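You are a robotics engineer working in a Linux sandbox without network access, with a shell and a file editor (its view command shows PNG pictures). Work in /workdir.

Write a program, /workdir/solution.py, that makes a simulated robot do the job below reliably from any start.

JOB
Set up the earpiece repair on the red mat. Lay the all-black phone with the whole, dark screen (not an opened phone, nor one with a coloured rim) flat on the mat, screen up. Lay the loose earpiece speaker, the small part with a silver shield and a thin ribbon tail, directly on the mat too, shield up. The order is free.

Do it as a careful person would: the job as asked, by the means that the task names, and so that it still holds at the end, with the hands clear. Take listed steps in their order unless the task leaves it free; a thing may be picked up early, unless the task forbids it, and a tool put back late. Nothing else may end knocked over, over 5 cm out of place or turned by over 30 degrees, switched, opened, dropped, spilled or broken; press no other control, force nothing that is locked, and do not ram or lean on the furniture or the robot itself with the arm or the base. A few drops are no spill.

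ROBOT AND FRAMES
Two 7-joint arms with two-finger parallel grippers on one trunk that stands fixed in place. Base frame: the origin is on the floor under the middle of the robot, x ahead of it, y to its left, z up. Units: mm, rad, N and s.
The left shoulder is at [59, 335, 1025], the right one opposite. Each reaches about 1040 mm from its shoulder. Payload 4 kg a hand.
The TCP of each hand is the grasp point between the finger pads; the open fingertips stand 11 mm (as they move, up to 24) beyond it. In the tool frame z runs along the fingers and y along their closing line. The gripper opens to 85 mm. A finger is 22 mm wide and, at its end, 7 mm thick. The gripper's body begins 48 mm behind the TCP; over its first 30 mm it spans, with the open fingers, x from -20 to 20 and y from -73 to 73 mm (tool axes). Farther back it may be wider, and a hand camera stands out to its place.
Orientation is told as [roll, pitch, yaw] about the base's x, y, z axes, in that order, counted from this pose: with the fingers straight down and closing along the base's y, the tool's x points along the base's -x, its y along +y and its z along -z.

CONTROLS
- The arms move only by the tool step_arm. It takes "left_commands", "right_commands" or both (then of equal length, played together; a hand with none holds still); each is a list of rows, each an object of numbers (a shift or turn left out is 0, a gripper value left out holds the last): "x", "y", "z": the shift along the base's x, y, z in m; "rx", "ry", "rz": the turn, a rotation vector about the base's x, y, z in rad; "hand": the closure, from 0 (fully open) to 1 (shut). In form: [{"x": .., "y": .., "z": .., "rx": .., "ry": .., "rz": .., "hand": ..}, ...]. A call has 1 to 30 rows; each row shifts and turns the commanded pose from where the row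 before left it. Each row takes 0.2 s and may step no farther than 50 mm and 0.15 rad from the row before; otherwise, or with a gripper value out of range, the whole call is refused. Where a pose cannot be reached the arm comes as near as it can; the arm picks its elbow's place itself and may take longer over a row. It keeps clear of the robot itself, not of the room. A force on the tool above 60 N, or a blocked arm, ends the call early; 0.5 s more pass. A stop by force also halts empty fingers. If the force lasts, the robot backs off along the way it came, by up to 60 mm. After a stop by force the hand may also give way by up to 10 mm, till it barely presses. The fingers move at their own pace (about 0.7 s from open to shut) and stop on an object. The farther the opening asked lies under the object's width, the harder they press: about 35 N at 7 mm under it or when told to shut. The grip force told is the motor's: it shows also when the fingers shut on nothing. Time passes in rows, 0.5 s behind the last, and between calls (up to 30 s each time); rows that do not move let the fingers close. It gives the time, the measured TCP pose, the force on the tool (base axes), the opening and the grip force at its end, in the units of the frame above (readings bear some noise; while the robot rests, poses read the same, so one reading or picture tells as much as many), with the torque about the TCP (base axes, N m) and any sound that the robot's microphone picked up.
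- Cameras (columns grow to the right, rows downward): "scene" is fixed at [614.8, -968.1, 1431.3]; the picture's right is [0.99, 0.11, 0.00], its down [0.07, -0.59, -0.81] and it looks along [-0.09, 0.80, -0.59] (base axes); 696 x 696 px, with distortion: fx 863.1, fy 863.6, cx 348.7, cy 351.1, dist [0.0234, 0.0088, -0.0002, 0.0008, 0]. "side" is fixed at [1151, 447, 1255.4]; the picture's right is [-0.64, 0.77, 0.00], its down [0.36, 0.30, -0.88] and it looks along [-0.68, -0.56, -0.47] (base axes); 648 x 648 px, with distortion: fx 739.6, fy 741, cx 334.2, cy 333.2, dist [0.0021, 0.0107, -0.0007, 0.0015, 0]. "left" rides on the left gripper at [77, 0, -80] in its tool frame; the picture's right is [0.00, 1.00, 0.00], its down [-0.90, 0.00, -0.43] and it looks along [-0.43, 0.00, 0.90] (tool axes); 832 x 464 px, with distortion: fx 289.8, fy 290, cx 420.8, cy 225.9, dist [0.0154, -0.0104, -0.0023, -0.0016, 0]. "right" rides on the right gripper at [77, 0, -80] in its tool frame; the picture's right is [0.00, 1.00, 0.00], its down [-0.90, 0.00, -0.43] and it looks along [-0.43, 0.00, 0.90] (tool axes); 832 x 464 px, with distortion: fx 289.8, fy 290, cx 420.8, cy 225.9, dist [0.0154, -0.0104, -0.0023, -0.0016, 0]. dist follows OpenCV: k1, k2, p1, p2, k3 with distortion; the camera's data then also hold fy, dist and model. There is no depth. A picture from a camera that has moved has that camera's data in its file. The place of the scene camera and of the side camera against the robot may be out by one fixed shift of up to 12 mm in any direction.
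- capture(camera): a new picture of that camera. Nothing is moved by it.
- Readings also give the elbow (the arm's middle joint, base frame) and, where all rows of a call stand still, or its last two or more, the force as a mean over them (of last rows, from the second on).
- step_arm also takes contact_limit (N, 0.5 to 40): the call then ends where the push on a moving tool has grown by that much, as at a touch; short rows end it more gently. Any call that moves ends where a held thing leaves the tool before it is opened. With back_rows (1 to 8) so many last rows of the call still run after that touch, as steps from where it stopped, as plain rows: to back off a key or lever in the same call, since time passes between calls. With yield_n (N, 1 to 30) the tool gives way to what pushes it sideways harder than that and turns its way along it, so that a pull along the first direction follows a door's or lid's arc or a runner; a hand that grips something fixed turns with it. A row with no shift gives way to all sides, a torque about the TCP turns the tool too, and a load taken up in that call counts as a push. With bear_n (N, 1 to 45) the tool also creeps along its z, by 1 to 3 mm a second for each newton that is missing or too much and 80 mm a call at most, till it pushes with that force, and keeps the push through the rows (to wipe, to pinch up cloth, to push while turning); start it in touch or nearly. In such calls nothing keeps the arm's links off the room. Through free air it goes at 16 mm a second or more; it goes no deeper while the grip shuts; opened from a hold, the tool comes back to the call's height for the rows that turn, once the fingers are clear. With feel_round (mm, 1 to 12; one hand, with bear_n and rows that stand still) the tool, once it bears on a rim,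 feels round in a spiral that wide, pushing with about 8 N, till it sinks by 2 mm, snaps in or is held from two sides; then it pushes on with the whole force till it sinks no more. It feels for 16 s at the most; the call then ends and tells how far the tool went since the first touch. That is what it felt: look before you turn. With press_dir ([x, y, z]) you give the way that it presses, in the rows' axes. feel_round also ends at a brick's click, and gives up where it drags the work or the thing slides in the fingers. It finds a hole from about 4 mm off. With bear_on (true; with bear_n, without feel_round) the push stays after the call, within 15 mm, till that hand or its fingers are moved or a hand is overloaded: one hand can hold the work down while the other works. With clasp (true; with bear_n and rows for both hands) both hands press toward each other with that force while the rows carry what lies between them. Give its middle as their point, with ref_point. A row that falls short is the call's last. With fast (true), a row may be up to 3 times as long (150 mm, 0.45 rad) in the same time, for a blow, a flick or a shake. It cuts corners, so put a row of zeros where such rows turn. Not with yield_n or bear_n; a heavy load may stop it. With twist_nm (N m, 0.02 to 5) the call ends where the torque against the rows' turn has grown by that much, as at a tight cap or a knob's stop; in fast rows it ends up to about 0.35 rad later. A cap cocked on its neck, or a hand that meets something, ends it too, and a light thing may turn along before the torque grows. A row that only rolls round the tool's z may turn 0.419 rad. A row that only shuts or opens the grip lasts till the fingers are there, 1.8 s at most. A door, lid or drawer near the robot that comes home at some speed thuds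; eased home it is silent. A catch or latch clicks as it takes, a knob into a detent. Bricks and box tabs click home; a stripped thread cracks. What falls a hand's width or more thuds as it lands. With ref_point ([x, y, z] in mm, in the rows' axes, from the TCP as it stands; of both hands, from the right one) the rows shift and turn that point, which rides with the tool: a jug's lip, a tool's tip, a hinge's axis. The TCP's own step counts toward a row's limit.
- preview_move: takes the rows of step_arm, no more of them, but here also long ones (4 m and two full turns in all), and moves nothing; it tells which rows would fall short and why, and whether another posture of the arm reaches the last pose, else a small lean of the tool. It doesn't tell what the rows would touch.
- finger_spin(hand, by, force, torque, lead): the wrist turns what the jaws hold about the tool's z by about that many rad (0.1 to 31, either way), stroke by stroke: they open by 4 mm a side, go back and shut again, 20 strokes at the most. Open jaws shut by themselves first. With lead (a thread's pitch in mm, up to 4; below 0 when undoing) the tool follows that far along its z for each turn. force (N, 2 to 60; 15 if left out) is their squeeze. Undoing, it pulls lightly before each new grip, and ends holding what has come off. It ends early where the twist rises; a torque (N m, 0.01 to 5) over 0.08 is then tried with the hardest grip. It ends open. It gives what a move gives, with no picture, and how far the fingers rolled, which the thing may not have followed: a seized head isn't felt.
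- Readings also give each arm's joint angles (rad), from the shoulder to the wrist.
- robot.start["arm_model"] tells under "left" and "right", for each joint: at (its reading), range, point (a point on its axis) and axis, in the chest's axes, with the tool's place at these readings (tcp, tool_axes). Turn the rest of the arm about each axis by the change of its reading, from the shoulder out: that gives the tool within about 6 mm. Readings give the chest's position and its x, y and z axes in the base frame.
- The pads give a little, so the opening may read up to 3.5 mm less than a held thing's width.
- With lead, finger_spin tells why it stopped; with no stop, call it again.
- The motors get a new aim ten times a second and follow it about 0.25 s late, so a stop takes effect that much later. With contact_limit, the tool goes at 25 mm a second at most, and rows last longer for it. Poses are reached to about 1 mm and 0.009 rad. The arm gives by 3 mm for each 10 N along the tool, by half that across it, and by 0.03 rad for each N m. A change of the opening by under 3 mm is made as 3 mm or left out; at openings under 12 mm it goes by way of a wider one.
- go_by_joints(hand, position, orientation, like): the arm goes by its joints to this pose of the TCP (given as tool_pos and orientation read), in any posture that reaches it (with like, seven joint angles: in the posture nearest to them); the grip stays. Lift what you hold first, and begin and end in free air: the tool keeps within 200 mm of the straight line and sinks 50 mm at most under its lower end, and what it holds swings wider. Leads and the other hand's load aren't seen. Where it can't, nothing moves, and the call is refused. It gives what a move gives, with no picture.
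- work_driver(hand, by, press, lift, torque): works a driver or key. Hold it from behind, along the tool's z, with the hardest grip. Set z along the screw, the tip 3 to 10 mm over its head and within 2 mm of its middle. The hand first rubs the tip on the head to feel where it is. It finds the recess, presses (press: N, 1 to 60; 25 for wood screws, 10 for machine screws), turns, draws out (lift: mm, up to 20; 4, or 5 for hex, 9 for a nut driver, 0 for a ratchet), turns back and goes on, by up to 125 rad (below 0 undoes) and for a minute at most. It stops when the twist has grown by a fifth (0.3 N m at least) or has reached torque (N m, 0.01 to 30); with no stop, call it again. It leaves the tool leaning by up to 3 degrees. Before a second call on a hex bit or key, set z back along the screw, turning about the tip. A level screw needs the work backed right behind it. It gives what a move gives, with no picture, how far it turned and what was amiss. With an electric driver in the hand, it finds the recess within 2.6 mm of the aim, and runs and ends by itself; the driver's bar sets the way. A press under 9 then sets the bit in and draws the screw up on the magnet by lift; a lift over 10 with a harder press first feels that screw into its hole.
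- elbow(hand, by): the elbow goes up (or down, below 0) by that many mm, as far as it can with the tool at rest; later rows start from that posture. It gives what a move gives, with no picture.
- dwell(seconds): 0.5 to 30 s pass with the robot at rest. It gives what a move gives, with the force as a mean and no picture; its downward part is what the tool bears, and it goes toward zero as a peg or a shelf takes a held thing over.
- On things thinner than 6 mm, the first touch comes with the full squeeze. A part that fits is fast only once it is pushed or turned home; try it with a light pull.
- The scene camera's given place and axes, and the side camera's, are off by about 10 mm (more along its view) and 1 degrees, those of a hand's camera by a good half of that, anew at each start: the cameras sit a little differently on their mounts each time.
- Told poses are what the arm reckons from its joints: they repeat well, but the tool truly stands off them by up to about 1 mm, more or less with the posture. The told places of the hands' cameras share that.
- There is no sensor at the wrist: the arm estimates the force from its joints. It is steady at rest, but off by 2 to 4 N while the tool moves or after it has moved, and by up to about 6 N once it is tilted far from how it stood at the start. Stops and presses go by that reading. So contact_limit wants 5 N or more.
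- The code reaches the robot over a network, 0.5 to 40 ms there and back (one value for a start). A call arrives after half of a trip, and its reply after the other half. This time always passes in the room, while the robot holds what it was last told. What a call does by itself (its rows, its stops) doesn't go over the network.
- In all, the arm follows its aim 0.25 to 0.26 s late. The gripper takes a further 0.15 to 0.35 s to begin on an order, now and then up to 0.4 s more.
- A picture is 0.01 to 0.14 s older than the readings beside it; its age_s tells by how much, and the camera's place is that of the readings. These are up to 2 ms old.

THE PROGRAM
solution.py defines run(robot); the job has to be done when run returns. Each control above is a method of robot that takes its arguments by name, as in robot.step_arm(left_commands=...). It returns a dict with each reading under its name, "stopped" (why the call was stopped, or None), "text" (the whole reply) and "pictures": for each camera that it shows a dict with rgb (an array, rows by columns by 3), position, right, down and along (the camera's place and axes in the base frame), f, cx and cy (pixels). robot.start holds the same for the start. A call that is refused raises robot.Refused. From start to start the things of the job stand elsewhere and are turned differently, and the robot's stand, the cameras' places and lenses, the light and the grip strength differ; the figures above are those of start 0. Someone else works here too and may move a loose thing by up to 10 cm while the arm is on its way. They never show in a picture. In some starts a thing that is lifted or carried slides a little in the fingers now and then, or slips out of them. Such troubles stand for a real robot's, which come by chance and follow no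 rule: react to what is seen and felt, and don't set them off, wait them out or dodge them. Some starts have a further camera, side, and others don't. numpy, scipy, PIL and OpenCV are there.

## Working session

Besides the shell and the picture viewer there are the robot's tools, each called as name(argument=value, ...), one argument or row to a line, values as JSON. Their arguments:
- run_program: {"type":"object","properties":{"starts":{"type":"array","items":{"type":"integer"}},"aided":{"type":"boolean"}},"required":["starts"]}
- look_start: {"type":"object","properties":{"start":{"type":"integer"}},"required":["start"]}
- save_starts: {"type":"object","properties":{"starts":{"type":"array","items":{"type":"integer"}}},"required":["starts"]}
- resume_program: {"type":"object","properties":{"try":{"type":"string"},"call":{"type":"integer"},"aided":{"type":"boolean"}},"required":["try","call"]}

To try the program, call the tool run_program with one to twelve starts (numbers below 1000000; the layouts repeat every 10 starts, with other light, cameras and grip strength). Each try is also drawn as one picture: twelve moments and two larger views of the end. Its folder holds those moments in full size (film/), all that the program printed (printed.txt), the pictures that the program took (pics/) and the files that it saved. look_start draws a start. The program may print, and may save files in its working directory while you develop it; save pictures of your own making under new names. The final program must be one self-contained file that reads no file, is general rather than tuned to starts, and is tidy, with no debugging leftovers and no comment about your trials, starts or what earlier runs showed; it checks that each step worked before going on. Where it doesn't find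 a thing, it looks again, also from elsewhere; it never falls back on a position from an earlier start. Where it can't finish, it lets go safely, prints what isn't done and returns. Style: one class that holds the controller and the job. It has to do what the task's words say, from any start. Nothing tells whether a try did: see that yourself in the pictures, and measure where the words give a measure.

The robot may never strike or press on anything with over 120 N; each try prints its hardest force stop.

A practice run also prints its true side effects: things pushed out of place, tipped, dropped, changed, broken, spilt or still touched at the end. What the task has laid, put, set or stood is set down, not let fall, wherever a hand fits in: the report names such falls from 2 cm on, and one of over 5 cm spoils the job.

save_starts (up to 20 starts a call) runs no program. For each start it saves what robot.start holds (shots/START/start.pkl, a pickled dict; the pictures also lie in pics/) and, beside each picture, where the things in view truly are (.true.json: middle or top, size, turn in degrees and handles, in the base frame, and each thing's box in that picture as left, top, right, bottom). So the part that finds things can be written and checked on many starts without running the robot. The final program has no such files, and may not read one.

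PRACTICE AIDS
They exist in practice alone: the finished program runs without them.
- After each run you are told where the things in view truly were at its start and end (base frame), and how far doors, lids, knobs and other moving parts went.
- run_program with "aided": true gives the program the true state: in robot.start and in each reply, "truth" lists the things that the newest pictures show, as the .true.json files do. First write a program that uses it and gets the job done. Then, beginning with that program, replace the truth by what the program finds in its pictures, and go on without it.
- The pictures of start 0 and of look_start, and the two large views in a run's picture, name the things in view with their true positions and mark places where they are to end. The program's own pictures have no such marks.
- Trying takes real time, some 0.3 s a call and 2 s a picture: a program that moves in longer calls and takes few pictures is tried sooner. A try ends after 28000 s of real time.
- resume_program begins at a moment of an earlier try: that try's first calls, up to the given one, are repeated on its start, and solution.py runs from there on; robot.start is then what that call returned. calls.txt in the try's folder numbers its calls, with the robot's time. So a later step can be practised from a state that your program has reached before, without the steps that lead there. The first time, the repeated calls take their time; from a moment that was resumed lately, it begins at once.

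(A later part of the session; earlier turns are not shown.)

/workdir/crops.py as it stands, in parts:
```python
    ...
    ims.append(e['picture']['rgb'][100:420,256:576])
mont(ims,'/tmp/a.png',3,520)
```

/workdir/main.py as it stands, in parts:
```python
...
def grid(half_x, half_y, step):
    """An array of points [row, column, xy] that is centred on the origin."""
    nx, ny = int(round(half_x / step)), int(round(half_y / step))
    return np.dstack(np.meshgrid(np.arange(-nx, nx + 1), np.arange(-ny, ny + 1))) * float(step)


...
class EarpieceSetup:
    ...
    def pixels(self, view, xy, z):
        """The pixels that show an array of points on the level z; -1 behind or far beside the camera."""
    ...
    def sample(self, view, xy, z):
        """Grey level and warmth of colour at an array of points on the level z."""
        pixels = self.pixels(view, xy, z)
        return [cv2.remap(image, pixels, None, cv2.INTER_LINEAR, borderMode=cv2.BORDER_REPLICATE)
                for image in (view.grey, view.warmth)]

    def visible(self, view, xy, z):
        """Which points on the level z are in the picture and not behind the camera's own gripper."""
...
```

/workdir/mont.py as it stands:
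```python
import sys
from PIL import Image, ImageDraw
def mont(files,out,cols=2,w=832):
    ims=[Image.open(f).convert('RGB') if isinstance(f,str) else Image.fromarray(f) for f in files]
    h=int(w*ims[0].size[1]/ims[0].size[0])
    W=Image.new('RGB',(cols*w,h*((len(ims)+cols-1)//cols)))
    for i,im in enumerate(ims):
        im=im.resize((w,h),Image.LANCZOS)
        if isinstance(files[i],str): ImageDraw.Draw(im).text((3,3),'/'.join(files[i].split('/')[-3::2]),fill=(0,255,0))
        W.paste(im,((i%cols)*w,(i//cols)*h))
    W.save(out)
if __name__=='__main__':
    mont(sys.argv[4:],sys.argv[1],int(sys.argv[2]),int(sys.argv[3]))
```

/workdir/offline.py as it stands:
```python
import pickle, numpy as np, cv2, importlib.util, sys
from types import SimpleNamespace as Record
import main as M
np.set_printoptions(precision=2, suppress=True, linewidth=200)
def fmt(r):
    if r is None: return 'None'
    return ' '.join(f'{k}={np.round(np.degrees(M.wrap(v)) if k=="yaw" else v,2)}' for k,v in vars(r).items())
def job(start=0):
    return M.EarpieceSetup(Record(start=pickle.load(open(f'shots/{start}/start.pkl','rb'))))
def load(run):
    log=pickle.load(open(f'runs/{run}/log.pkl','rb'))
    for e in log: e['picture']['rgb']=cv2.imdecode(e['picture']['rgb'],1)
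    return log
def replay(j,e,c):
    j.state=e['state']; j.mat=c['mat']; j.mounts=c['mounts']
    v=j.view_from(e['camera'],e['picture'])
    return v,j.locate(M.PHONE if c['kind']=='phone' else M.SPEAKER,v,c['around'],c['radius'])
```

```bash
cd /workdir && cat runs/008_start1/exp.txt | cut -c1-260
```

```text
speaker tilt 0 depth 1.5 asked (-30, 0) 0 hand [-29.9  -0.2] got [ 35.8 -44.6] -0.33 touch z 750.1 end z 749.7 [-0.7, -1.4, 2.0] [3.0, -0.6, 2.6] None
speaker tilt 0 depth 1.5 asked (30, 0) 0 hand [29.7 -0.1] got [25.3  0.1] -0.05 touch z 753.2 end z 753.1 [-1.5, -0.9, 8.5] [-3.0, -1.3, 5.0] None
speaker tilt 0 depth 1.5 asked (0, 20) 0.4 hand [-0.7 20. ] got [ 0.1 15.5] 0.2 touch z 753.3 end z 753.0 [-0.4, -0.4, 3.8] [0.6, -3.3, 3.5] None
speaker tilt 0 depth 1.5 asked (0, -20) -0.4 hand [  1.  -18.7] got [ -0.9 -15.5] -0.21 touch z 753.1 end z 753.0 [1.2, -0.4, 6.5] [-1.0, 2.0, 7.6] None
speaker tilt 0 depth 3 asked (-30, 0) 0 hand [-27.7  -0.1] got [-25.5  -0.2] 0.01 touch z 753.2 end z 752.7 [-1.9, -0.9, 8.1] [3.6, -1.2, 7.6] None
speaker tilt 0 depth 3 asked (30, 0) 0 hand [28.9 -0.3] got [24.2  0.3] 0.0 touch z 753.2 end z 753.0 [-2.1, -0.8, 8.4] [-4.9, -2.0, 7.0] None
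speaker tilt 0 depth 3 asked (0, 20) 0.4 hand [ 0.5 17.8] got [ 0.8 17.6] 0.28 touch z 753.0 end z 753.1 [-1.5, -0.1, 9.4] [0.5, -4.1, 6.5] None
speaker tilt 0 depth 3 asked (0, -20) -0.4 hand [  1.1 -18.2] got [ -0.9 -15.7] -0.2 touch z 753.0 end z 752.8 [-2.0, -1.1, 8.8] [0.1, 2.5, 6.4] None
speaker tilt 15 depth 1.5 asked (-30, 0) 0 hand [-27.9   0.2] got [-26.3  -0.8] -0.0 touch z 752.9 end z 753.0 [-1.5, -0.8, 7.4] [2.1, -0.1, 6.3] None
speaker tilt 15 depth 1.5 asked (30, 0) 0 hand [30.1  0.1] got [27.7  1.7] -0.02 touch z 752.9 end z 752.9 [-0.5, -0.6, 6.1] [-4.3, -0.5, 5.5] None
speaker tilt 15 depth 1.5 asked (0, 20) 0.4 hand [ 1.2 21.5] got [ 1.3 19. ] 0.24 touch z 752.9 end z 753.1 [-2.1, -0.2, 5.2] [-1.3, -3.1, 5.5] None
speaker tilt 15 depth 1.5 asked (0, -20) -0.4 hand [  0.  -20.4] got [ -0.  -17.9] -0.23 touch z 752.9 end z 752.7 [-1.8, -0.2, 6.0] [0.6, 3.5, 4.6] None
speaker tilt 15 depth 3 asked (-30, 0) 0 hand [-28.1   0.3] got [-25.5  -0.7] -0.01 touch z 752.8 end z 752.9 [-1.3, 0.7, 8.7] [3.5, -0.8, 5.8] None
speaker tilt 15 depth 3 asked (30, 0) 0 hand [30.  -0.3] got [28.2  1.3] -0.03 touch z 753.0 end z 752.8 [-1.8, 0.0, 7.9] [-3.0, -1.6, 7.5] None
speaker tilt 15 depth 3 asked (0, 20) 0.4 hand [ 0.3 19.7] got [ 0.5 17.7] 0.23 touch z 753.0 end z 752.8 [-1.8, -1.2, 6.3] [0.3, -3.4, 6.6] None
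speaker tilt 15 depth 3 asked (0, -20) -0.4 hand [  0.2 -20. ] got [  0.3 -17.4] -0.22 touch z 753.0 end z 752.8 [-1.2, -1.8, 7.5] [0.6, 3.2, 4.3] None
phone tilt 0 depth 1.5 asked (-30, 0) 0 hand [-26.9  -1.1] got [-14.8   1.4] 0.01 touch z 757.9 end z 757.8 [-2.8, 2.3, 10.0] [5.7, -0.2, 7.5] None
phone tilt 0 depth 1.5 asked (30, 0) 0 hand [29.1  0.1] got [27.4 -0.3] 0.0 touch z 757.9 end z 757.8 [-3.8, 1.9, 10.0] [-4.4, 2.2, 10.6] None
phone tilt 0 depth 1.5 asked (0, 20) 0.4 hand [ 1.5 18.5] got [0.6 0.5] -0.0 touch z 757.9 end z 758.1 [-1.8, 2.0, 4.9] [0.7, -1.6, 2.8] None
phone tilt 0 depth 1.5 asked (0, -20) -0.4 hand [  0.3 -18. ] got [-0.5  0.2] -0.0 touch z 758.0 end z 757.9 [-0.7, 1.8, 5.1] [-0.7, 4.5, 4.3] None
phone tilt 0 depth 3 asked (-30, 0) 0 hand [-25.7   0.7] got [-20.1   0.1] 0.0 touch z 757.7 end z 757.7 [-3.2, 1.1, 11.4] [4.2, 0.9, 7.2] None
phone tilt 0 depth 3 asked (30, 0) 0 hand [29.   1.1] got [27.9  0.8] -0.0 touch z 757.6 end z 757.8 [-4.2, 1.0, 11.5] [-5.5, 2.0, 11.5] None
phone tilt 0 depth 3 asked (0, 20) 0.4 hand [ 1.4 16.4] got [1.6 6.6] 0.0 touch z 757.9 end z 757.4 [-4.1, 0.6, 9.3] [0.0, -3.1, 11.2] None
phone tilt 0 depth 3 asked (0, -20) -0.4 hand [  0.2 -17.7] got [-0.3 -0.3] -0.0 touch z 758.1 end z 757.8 [-2.2, 0.6, 7.5] [-0.8, 4.6, 4.2] None
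phone tilt 15 depth 1.5 asked (-30, 0) 0 hand [-29.2   0.1] got [-3.4 -0.3] 0.0 touch z 758.0 end z 757.7 [-1.0, 1.3, 5.7] [2.9, 1.8, 3.9] None
phone tilt 15 depth 1.5 asked (30, 0) 0 hand [30.1  0.4] got [14.7  0.3] 0.0 touch z 758.0 end z 757.7 [-0.7, 1.2, 4.3] [-2.2, 2.6, 5.9] None
phone tilt 15 depth 1.5 asked (0, 20) 0.4 hand [-0.8 20.9] got [ 1.1 -0.7] -0.0 touch z 757.9 end z 757.8 [0.3, 2.4, 5.2] [0.6, -0.5, 3.9] None
phone tilt 15 depth 1.5 asked (0, -20) -0.4 hand [  1.6 -17.5] got [ 0.1 -4. ] -0.0 touch z 757.7 end z 757.7 [-3.9, 2.0, 9.5] [0.4, 6.3, 7.0] None
phone tilt 15 depth 3 asked (-30, 0) 0 hand [-27.9  -0.4] got [-14.4  -0.3] 0.0 touch z 757.8 end z 757.9 [-0.5, 1.4, 6.9] [4.0, 1.8, 4.1] None
phone tilt 15 depth 3 asked (30, 0) 0 hand [29.1  0.5] got [27.   0.4] 0.0 touch z 757.7 end z 757.5 [-3.8, 0.8, 10.5] [-4.6, 2.4, 9.2] None
phone tilt 15 depth 3 asked (0, 20) 0.4 hand [ 1.1 18.8] got [1.1 9.8] 0.01 touch z 757.7 end z 757.8 [-2.6, 2.9, 10.4] [0.5, -3.3, 6.7] None
phone tilt 15 depth 3 asked (0, -20) -0.4 hand [  2.3 -16.2] got [ 0.1 -7.3] -0.01 touch z 757.7 end z 757.8 [-3.2, 1.1, 9.6] [-0.1, 7.1, 7.3] None
```

```bash
cd /workdir && grep -h "locate speaker" runs/004_start4/printed.txt | cut -c1-130 | head -12; for r in 0 5 8; do echo; grep -h "locate speaker" runs/004_start$r/printed.txt | cut -c1-130 | tail -5; done
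cat > t4.py <<'EOF'
from offline import *
from mont import mont
j=job(); ims=[]
for a in sys.argv[1:]:
    run,n=a.split(':'); e=load(run)[int(n)]; c=e['calls'][-1]
    v,r=replay(j,e,c); xy=c['around'] if r is None else r.xy
    pts=xy+M.grid(130,130,1); sh=j.visible(v,pts,j.mat.z); px=j.pixels(v,pts,j.mat.z)
    rgb=cv2.remap(v.rgb,px,None,cv2.INTER_LINEAR); g,w=j.sample(v,pts,j.mat.z)
    ims.append((rgb*sh[...,None]).astype(np.uint8)[::-1])
    wi=cv2.applyColorMap(np.clip((w+0.05)/0.4*255,0,255).astype(np.uint8),cv2.COLORMAP_TURBO)[...,::-1]
    ims.append((wi*sh[...,None])[::-1].astype(np.uint8))
mont(ims,'/tmp/a.png',4,400)
EOF
```

```text
  [65.9] locate speaker v14 r=420: xy=[715.64 185.97] yaw=81.27 z=749.62 pattern=0.93 shape=0.92 score=0.92 cpu 1.6
  [101.8] locate speaker v18 r=420: xy=[715.68 186.18] yaw=81.3 z=749.62 pattern=0.94 shape=0.91 score=0.92 cpu 1.6
  [111.9] locate speaker v19 r=130: xy=[714.37 185.53] yaw=81.05 z=749.62 pattern=0.94 shape=0.91 score=0.92 cpu 0.8
  [114.7] locate speaker v20 r=130: xy=[775.8  192.01] yaw=104.77 z=749.62 pattern=0.85 shape=0.84 score=0.84 cpu 0.6
  [120.2] locate speaker v21 r=130: xy=[775.89 192.12] yaw=103.49 z=749.62 pattern=0.95 shape=0.92 score=0.93 cpu 0.6
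  [129.8] locate speaker v22 r=15: xy=[775.56 191.89] yaw=103.37 z=749.62 pattern=0.93 shape=0.92 score=0.92 cpu 0.3
  [143.5] locate speaker v23 r=420: None cpu 1.5
  [148.6] locate speaker v24 r=280: xy=[785.89 193.52] yaw=99.38 z=749.62 pattern=0.95 shape=0.91 score=0.93 cpu 1.2
  [154.3] locate speaker v25 r=130: xy=[787.09 194.5 ] yaw=99.13 z=749.62 pattern=0.93 shape=0.87 score=0.89 cpu 0.8
  [157.2] locate speaker v26 r=130: xy=[786.99 194.09] yaw=99.5 z=749.62 pattern=0.93 shape=0.91 score=0.92 cpu 0.5
  [165.1] locate speaker v27 r=15: xy=[786.96 193.76] yaw=99.55 z=749.62 pattern=0.93 shape=0.91 score=0.91 cpu 0.2
  [173.8] locate speaker v28 r=420: None cpu 1.5

  [114.9] locate speaker v20 r=130: None cpu 0.9
  [120.8] locate speaker v21 r=420: xy=[762.53 243.49] yaw=-165.77 z=748.4 pattern=0.92 shape=0.86 score=0.88 cpu 1.5
  [126.0] locate speaker v22 r=130: xy=[760.8  242.43] yaw=-166.57 z=748.4 pattern=0.96 shape=0.93 score=0.94 cpu 0.9
  [128.9] locate speaker v23 r=130: xy=[760.77 242.05] yaw=-166.63 z=748.4 pattern=0.94 shape=0.93 score=0.93 cpu 0.6
  [137.9] locate speaker v24 r=15: xy=[760.81 242.24] yaw=-166.64 z=748.4 pattern=0.83 shape=0.88 score=0.87 cpu 0.3

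  [224.4] locate speaker v33 r=15: xy=[661.21 178.48] yaw=8.07 z=749.6 pattern=0.64 shape=0.91 score=0.83 cpu 0.1
  [235.6] locate speaker v34 r=420: xy=[661.71 176.66] yaw=6.71 z=749.6 pattern=0.97 shape=0.9 score=0.92 cpu 1.4
  [240.2] locate speaker v35 r=130: xy=[661.4  177.18] yaw=7.41 z=749.6 pattern=0.97 shape=0.95 score=0.96 cpu 0.6
  [242.7] locate speaker v36 r=130: xy=[661.55 176.79] yaw=7.4 z=749.6 pattern=0.92 shape=0.94 score=0.94 cpu 0.4
  [251.9] locate speaker v37 r=15: xy=[661.6  176.82] yaw=7.08 z=749.6 pattern=0.64 shape=0.92 score=0.83 cpu 0.2

  [327.2] locate speaker v58 r=420: xy=[626.79 195.99] yaw=-2.96 z=749.2 pattern=0.98 shape=0.91 score=0.93 cpu 1.6
  [332.1] locate speaker v59 r=130: xy=[626.   197.37] yaw=-1.59 z=749.2 pattern=0.98 shape=0.77 score=0.83 cpu 0.5
  [334.6] locate speaker v60 r=130: xy=[626.38 197.57] yaw=-1.87 z=749.2 pattern=0.95 shape=0.8 score=0.84 cpu 0.5
  [343.7] locate speaker v61 r=15: None cpu 0.2
  [350.0] locate speaker v62 r=420: xy=[626.64 195.99] yaw=-3.08 z=749.2 pattern=0.97 shape=0.89 score=0.92 cpu 1.7
```

```bash
cd /workdir && python t4.py 004_start4:21 004_start4:26 004_start0:23 004_start8:60 004_start5:36 004_start4:16 004_start0:16 004_start8:16
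```

```text
(no output)
```

View /tmp/a.png

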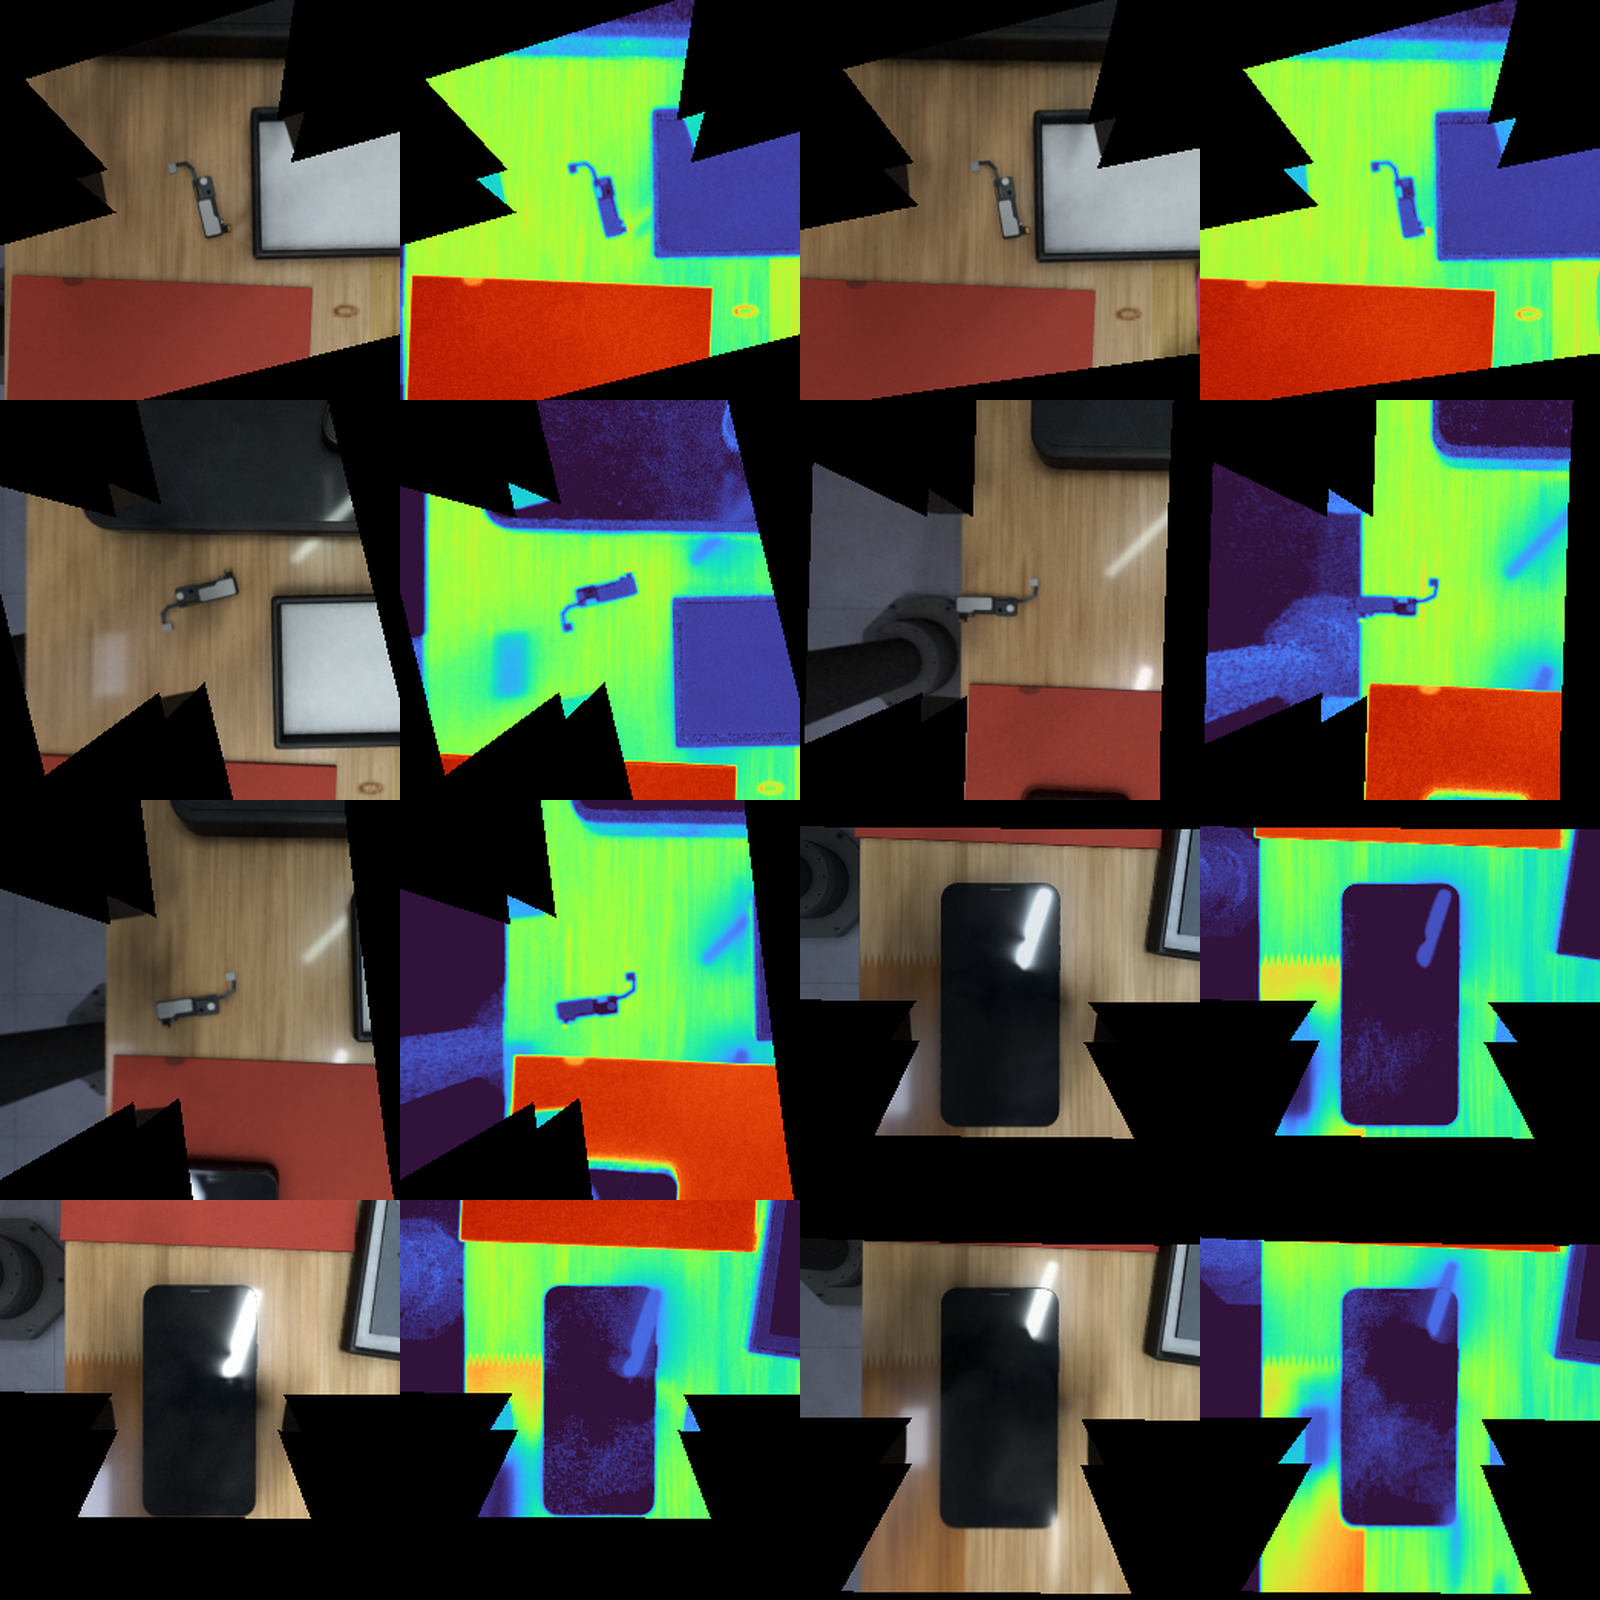

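```bash
cd /workdir && for r in 004_start5 004_start2 004_start4 004_start8; do echo == $r; grep -v "locate speaker" runs/$r/printed.txt | sed -n '/plan right/,/plan left/p' | grep -v "r=130\|r=15\|plan left" | sed 's/size=.*//' | cut -c1-190 | head -34; done
```

```text
== 004_start5
  plan right [ 689.28 -210.26  765.7 ] [89.78  0.    0.  ] (array([675.54,   0.19, 767.7 ]), array([87.78,  0.  ,  0.  ]))
  [79.6] touch right [ 690.  -210.3  760.8] [89.7   0.11  0.  ] tipz 749.8 w 85.2 g 0.4 F [3.3, 0.9, 3.1] q4 1.02 q7 1.22 stopped in row 25 (right hand): the force on the tool changed by as 
  [83.9] jaws right [ 688.9 -210.5  765.7] [90.16  0.11  0.  ] tipz 750.2 w 72.0 g 19.7 F [1.4, 1.7, 0.8] q4 1.02 q7 1.22  
  [83.9] hold right [ 688.9 -210.5  765.7] [90.16  0.11  0.  ] tipz 750.2 w 72.0 g 19.7 F [1.4, 1.7, 0.8] q4 1.02 q7 1.22  
  [85.2] hold right [ 688.9 -210.5  783.5] [90.16  0.11  0.  ] tipz 768.0 w 72.0 g 19.7 F [4.0, -0.8, -2.1] q4 1.01 q7 1.23  
Trying again: stopped in row 6 (right hand): the held thing left the tool; the commanded pose is now the measured one
  [89.5] touch right [ 685.2 -151.2  775.8] [89.19 -0.11 -0.29] tipz 758.2 w 64.4 g 0.5 F [0.4, -0.8, 2.7] q4 0.96 q7 1.13 stopped in row 11 (right hand): the force on the tool changed by as
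  [91.0] jaws right [ 685.2 -151.4  774.9] [89.19 -0.11 -0.17] tipz 763.7 w 85.2 g 0.0 F [2.4, -0.3, 1.0] q4 0.96 q7 1.13  
  [98.4] locate phone v18 r=420: xy=[ 686.27 -184.32] yaw=88.86 z=749.6 score=1.0 
  plan right [ 686.78 -183.79  765.7 ] [88.8  0.   0. ] (array([675.5 ,   0.19, 767.7 ]), array([87.82,  0.  ,  0.  ]))
  [115.0] touch right [ 687.  -183.7  760.8] [88.61 -0.11  0.  ] tipz 749.8 w 85.2 g 0.1 F [2.9, -0.6, 2.6] q4 1.00 q7 1.16 stopped in row 24 (right hand): the force on the tool changed by a
  [119.2] jaws right [ 687.1 -183.8  765.9] [89.07  0.4   0.  ] tipz 750.3 w 72.0 g 19.4 F [2.9, 1.2, 1.8] q4 1.00 q7 1.17  
  [119.2] hold right [ 687.1 -183.8  765.9] [89.07  0.4   0.  ] tipz 750.3 w 72.0 g 19.4 F [2.9, 1.2, 1.8] q4 1.00 q7 1.17  
  [120.5] hold right [ 686.8 -183.3  784. ] [89.07  0.4   0.  ] tipz 768.4 w 72.0 g 19.7 F [2.6, -0.2, -3.7] q4 0.99 q7 1.17  
Trying again: stopped in row 11 (right hand): the held thing left the tool; the commanded pose is now the measured one
  [125.4] touch right [680.3 -62.9 777.9] [88.1  -0.11  0.29] tipz 760.4 w 64.8 g 0.2 F [1.2, 0.5, 1.9] q4 0.78 q7 1.01 stopped in row 9 (right hand): the force on the tool changed by as muc
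  [126.9] jaws right [680.2 -62.9 777.8] [88.1  -0.17  0.29] tipz 766.5 w 85.2 g 0.1 F [1.8, 0.7, 0.6] q4 0.78 q7 1.01  
  [134.2] locate phone v22 r=420: xy=[678.17 -82.42] yaw=87.92 z=749.6 score=1.0 
  plan right [678.09 -83.29 765.7 ] [88.11  0.    0.  ] (array([675.63,   0.27, 767.7 ]), array([87.8,  0. ,  0. ]))
  [150.4] touch right [678.3 -82.7 762.8] [88.21  0.    0.17] tipz 751.7 w 85.2 g 0.0 F [1.1, -1.0, 2.0] q4 0.86 q7 1.02 stopped in row 23 (right hand): the force on the tool changed by as m
  [154.7] jaws right [678.1 -83.2 768. ] [88.21  0.29 -0.11] tipz 752.4 w 72.0 g 19.5 F [1.5, 0.1, 1.8] q4 0.87 q7 1.03  
  [154.7] hold right [678.1 -83.2 768. ] [88.21  0.29 -0.11] tipz 752.4 w 72.0 g 19.5 F [1.5, 0.1, 1.8] q4 0.87 q7 1.03  
Trying again: stopped in row 4 (right hand): the held thing left the tool; the commanded pose is now the measured one
  [158.5] touch right [677.3 -83.9 777.9] [88.21  0.11  0.  ] tipz 760.6 w 64.8 g 0.3 F [4.3, 1.0, 1.2] q4 0.87 q7 1.03 stopped in row 9 (right hand): the force on the tool changed by as muc
  [160.0] jaws right [677.3 -83.9 777.9] [88.21  0.11  0.  ] tipz 766.9 w 85.2 g 0.1 F [4.3, 1.0, 0.7] q4 0.87 q7 1.03  
  [167.5] locate phone v26 r=420: xy=[677.23 -82.37] yaw=87.81 z=749.6 score=1.0 
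  plan right [676.94 -83.14 765.7 ] [87.98  0.    0.  ] (array([675.76,   0.37, 767.7 ]), array([87.8,  0. ,  0. ]))
  [183.4] touch right [677.6 -83.3 762.7] [88.1   0.11 -0.11] tipz 751.6 w 85.2 g 0.0 F [1.8, 1.6, 2.7] q4 0.87 q7 1.02 stopped in row 23 (right hand): the force on the tool changed by as mu
  [187.7] jaws right [677.2 -82.8 767.8] [88.1  -0.29  0.  ] tipz 752.2 w 72.0 g 19.5 F [2.8, 1.0, -0.1] q4 0.87 q7 1.02  
  [187.7] hold right [677.2 -82.8 767.8] [88.1  -0.29  0.  ] tipz 752.2 w 72.0 g 19.5 F [2.8, 1.0, -0.1] q4 0.87 q7 1.02  
  [189.0] hold right [676.7 -83.2 785.4] [88.1  -0.29  0.  ] tipz 769.8 w 72.0 g 19.6 F [3.6, 0.6, -4.6] q4 0.86 q7 1.02  
  [191.0] hold right [676.1  -0.2 786. ] [87.47  0.   -0.11] tipz 770.4 w 72.0 g 19.9 F [0.4, -0.1, -1.4] q4 0.60 q7 0.95  
  [195.1] touch right [676.    0.5 767.6] [87.52 -0.29  0.  ] tipz 752.0 w 72.0 g 20.1 F [4.1, -0.6, 0.7] q4 0.61 q7 0.94 stopped in row 18 (right hand): the force on the tool changed by as 
  [196.6] jaws right [676.    0.5 767.7] [87.52 -0.29  0.  ] tipz 756.6 w 85.2 g 0.1 F [3.8, -0.8, 0.5] q4 0.61 q7 0.94  
== 004_start2
  plan right [ 789.36 -210.89  769.99] [89.75 20.   -2.  ] (array([796.35, -45.55, 771.99]), array([-2.04, 20.  , -2.  ]))
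  [83.5] touch right [ 789.3 -210.6  765.5] [89.82 19.89 -1.89] tipz 749.8 w 85.2 g 0.9 F [1.8, -0.7, 2.9] q4 0.40 q7 1.53 stopped in row 26 (right hand): the force on the tool changed by as
  [87.6] jaws right [ 789.2 -211.1  770. ] [89.81 20.18 -1.88] tipz 750.3 w 72.0 g 36.7 F [2.1, -0.4, 0.6] q4 0.40 q7 1.53  
  [87.6] hold right [ 789.2 -211.1  770. ] [89.81 20.18 -1.88] tipz 750.3 w 72.0 g 36.7 F [2.1, -0.4, 0.6] q4 0.40 q7 1.53  
  [88.9] hold right [ 789.6 -211.2  788.6] [89.89 20.24 -1.99] tipz 768.8 w 72.0 g 37.1 F [1.5, 0.9, -0.1] q4 0.38 q7 1.53  
  [93.5] hold right [797.3 -46.9 788.3] [-1.85 20.01 -1.99] tipz 768.5 w 72.0 g 37.3 F [1.4, -0.2, -1.0] q4 0.63 q7 -0.46  
  [97.4] touch right [796.9 -46.9 771.9] [-1.92 20.35 -1.99] tipz 752.1 w 72.0 g 37.1 F [2.3, 0.5, 2.3] q4 0.66 q7 -0.47 stopped in row 17 (right hand): the force on the tool changed by as m
  [99.6] jaws right [796.6 -45.8 770.9] [-1.92 20.35 -1.99] tipz 755.0 w 85.2 g 0.1 F [2.1, 0.1, 2.4] q4 0.66 q7 -0.47  
  [104.7] locate phone v18 r=420: xy=[797.39 -47.27] yaw=-1.53 z=749.57 score=0.9 
== 004_start4
  plan right [ 740.31 -211.84  767.67] [89.77 12.    0.  ] (array([746.18, -46.41, 769.67]), array([-2.19, 12.  ,  0.  ]))
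  [82.6] touch right [ 740.6 -211.4  762.6] [89.61 12.32  0.11] tipz 749.4 w 85.1 g 0.4 F [0.7, 1.1, -0.3] q4 0.75 q7 1.40 stopped in row 27 (right hand): the force on the tool changed by as
  [86.3] jaws right [ 740.4 -212.3  767.3] [89.68 11.69  0.17] tipz 749.8 w 72.0 g 31.8 F [2.3, 0.5, -1.0] q4 0.74 q7 1.39  
  [86.3] hold right [ 740.4 -212.3  767.3] [89.68 11.69  0.17] tipz 749.8 w 72.0 g 31.8 F [2.3, 0.5, -1.0] q4 0.74 q7 1.39  
  [87.6] hold right [ 740.2 -212.2  785.7] [89.56 11.69  0.17] tipz 768.2 w 72.0 g 32.5 F [1.0, 1.1, -2.8] q4 0.73 q7 1.39  
  [91.6] hold right [746.9 -45.5 785.2] [-1.72 12.09 -0.11] tipz 767.7 w 72.0 g 33.0 F [2.7, 1.3, -3.0] q4 0.73 q7 -0.46  
  [95.4] touch right [746.9 -45.2 769.4] [-1.66 11.69  0.17] tipz 751.9 w 72.0 g 32.8 F [1.1, 1.6, 0.7] q4 0.73 q7 -0.46 stopped in row 16 (right hand): the force on the tool changed by as m
  [96.9] jaws right [746.9 -45.1 769.5] [-2.14 12.09 -0.22] tipz 756.2 w 85.1 g 0.1 F [1.5, 1.1, -0.6] q4 0.74 q7 -0.47  
  [101.8] locate phone v18 r=420: xy=[749.26 -46.81] yaw=-1.74 z=749.62 score=0.97 
== 004_start8
  plan right [ 689.73 -209.39  765.3 ] [89.58  0.    0.  ] (array([674.77,   0.15, 767.3 ]), array([87.65,  0.  ,  0.  ]))
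  [79.9] touch right [ 690.  -210.   760.5] [89.53 -0.11  0.11] tipz 749.4 w 85.2 g 0.1 F [-0.3, -1.1, 0.8] q4 1.01 q7 1.22 stopped in row 26 (right hand): the force on the tool changed by a
  [83.9] jaws right [ 689.2 -208.8  765.6] [89.99  0.29 -0.11] tipz 750.0 w 72.0 g 30.5 F [-1.0, -0.5, -1.2] q4 1.02 q7 1.23  
  [83.9] hold right [ 689.2 -208.8  765.6] [89.99  0.29 -0.11] tipz 750.0 w 72.0 g 30.5 F [-1.0, -0.5, -1.2] q4 1.02 q7 1.23  
  [85.2] hold right [ 689.6 -209.2  783.2] [89.99  0.29 -0.17] tipz 767.5 w 72.0 g 30.7 F [-0.5, 0.2, -3.2] q4 1.01 q7 1.23  
  [89.3] hold right [675.5  -0.2 782.7] [87.3   0.11  0.  ] tipz 767.2 w 72.0 g 30.5 F [-2.0, -0.9, -2.7] q4 0.61 q7 0.95  
  [93.0] touch right [675.2  -0.  767.7] [87.3   0.17 -0.11] tipz 752.1 w 72.0 g 30.9 F [-1.6, -1.3, 0.6] q4 0.63 q7 0.95 stopped in row 16 (right hand): the force on the tool changed by as 
  [94.5] jaws right [675.2  -0.  767.7] [87.3   0.17 -0.11] tipz 756.6 w 85.2 g 0.1 F [-1.4, -1.1, 0.4] q4 0.63 q7 0.95  
  [101.8] locate phone v18 r=420: xy=[675.72  -0.15] yaw=87.42 z=749.2 score=0.99 
```

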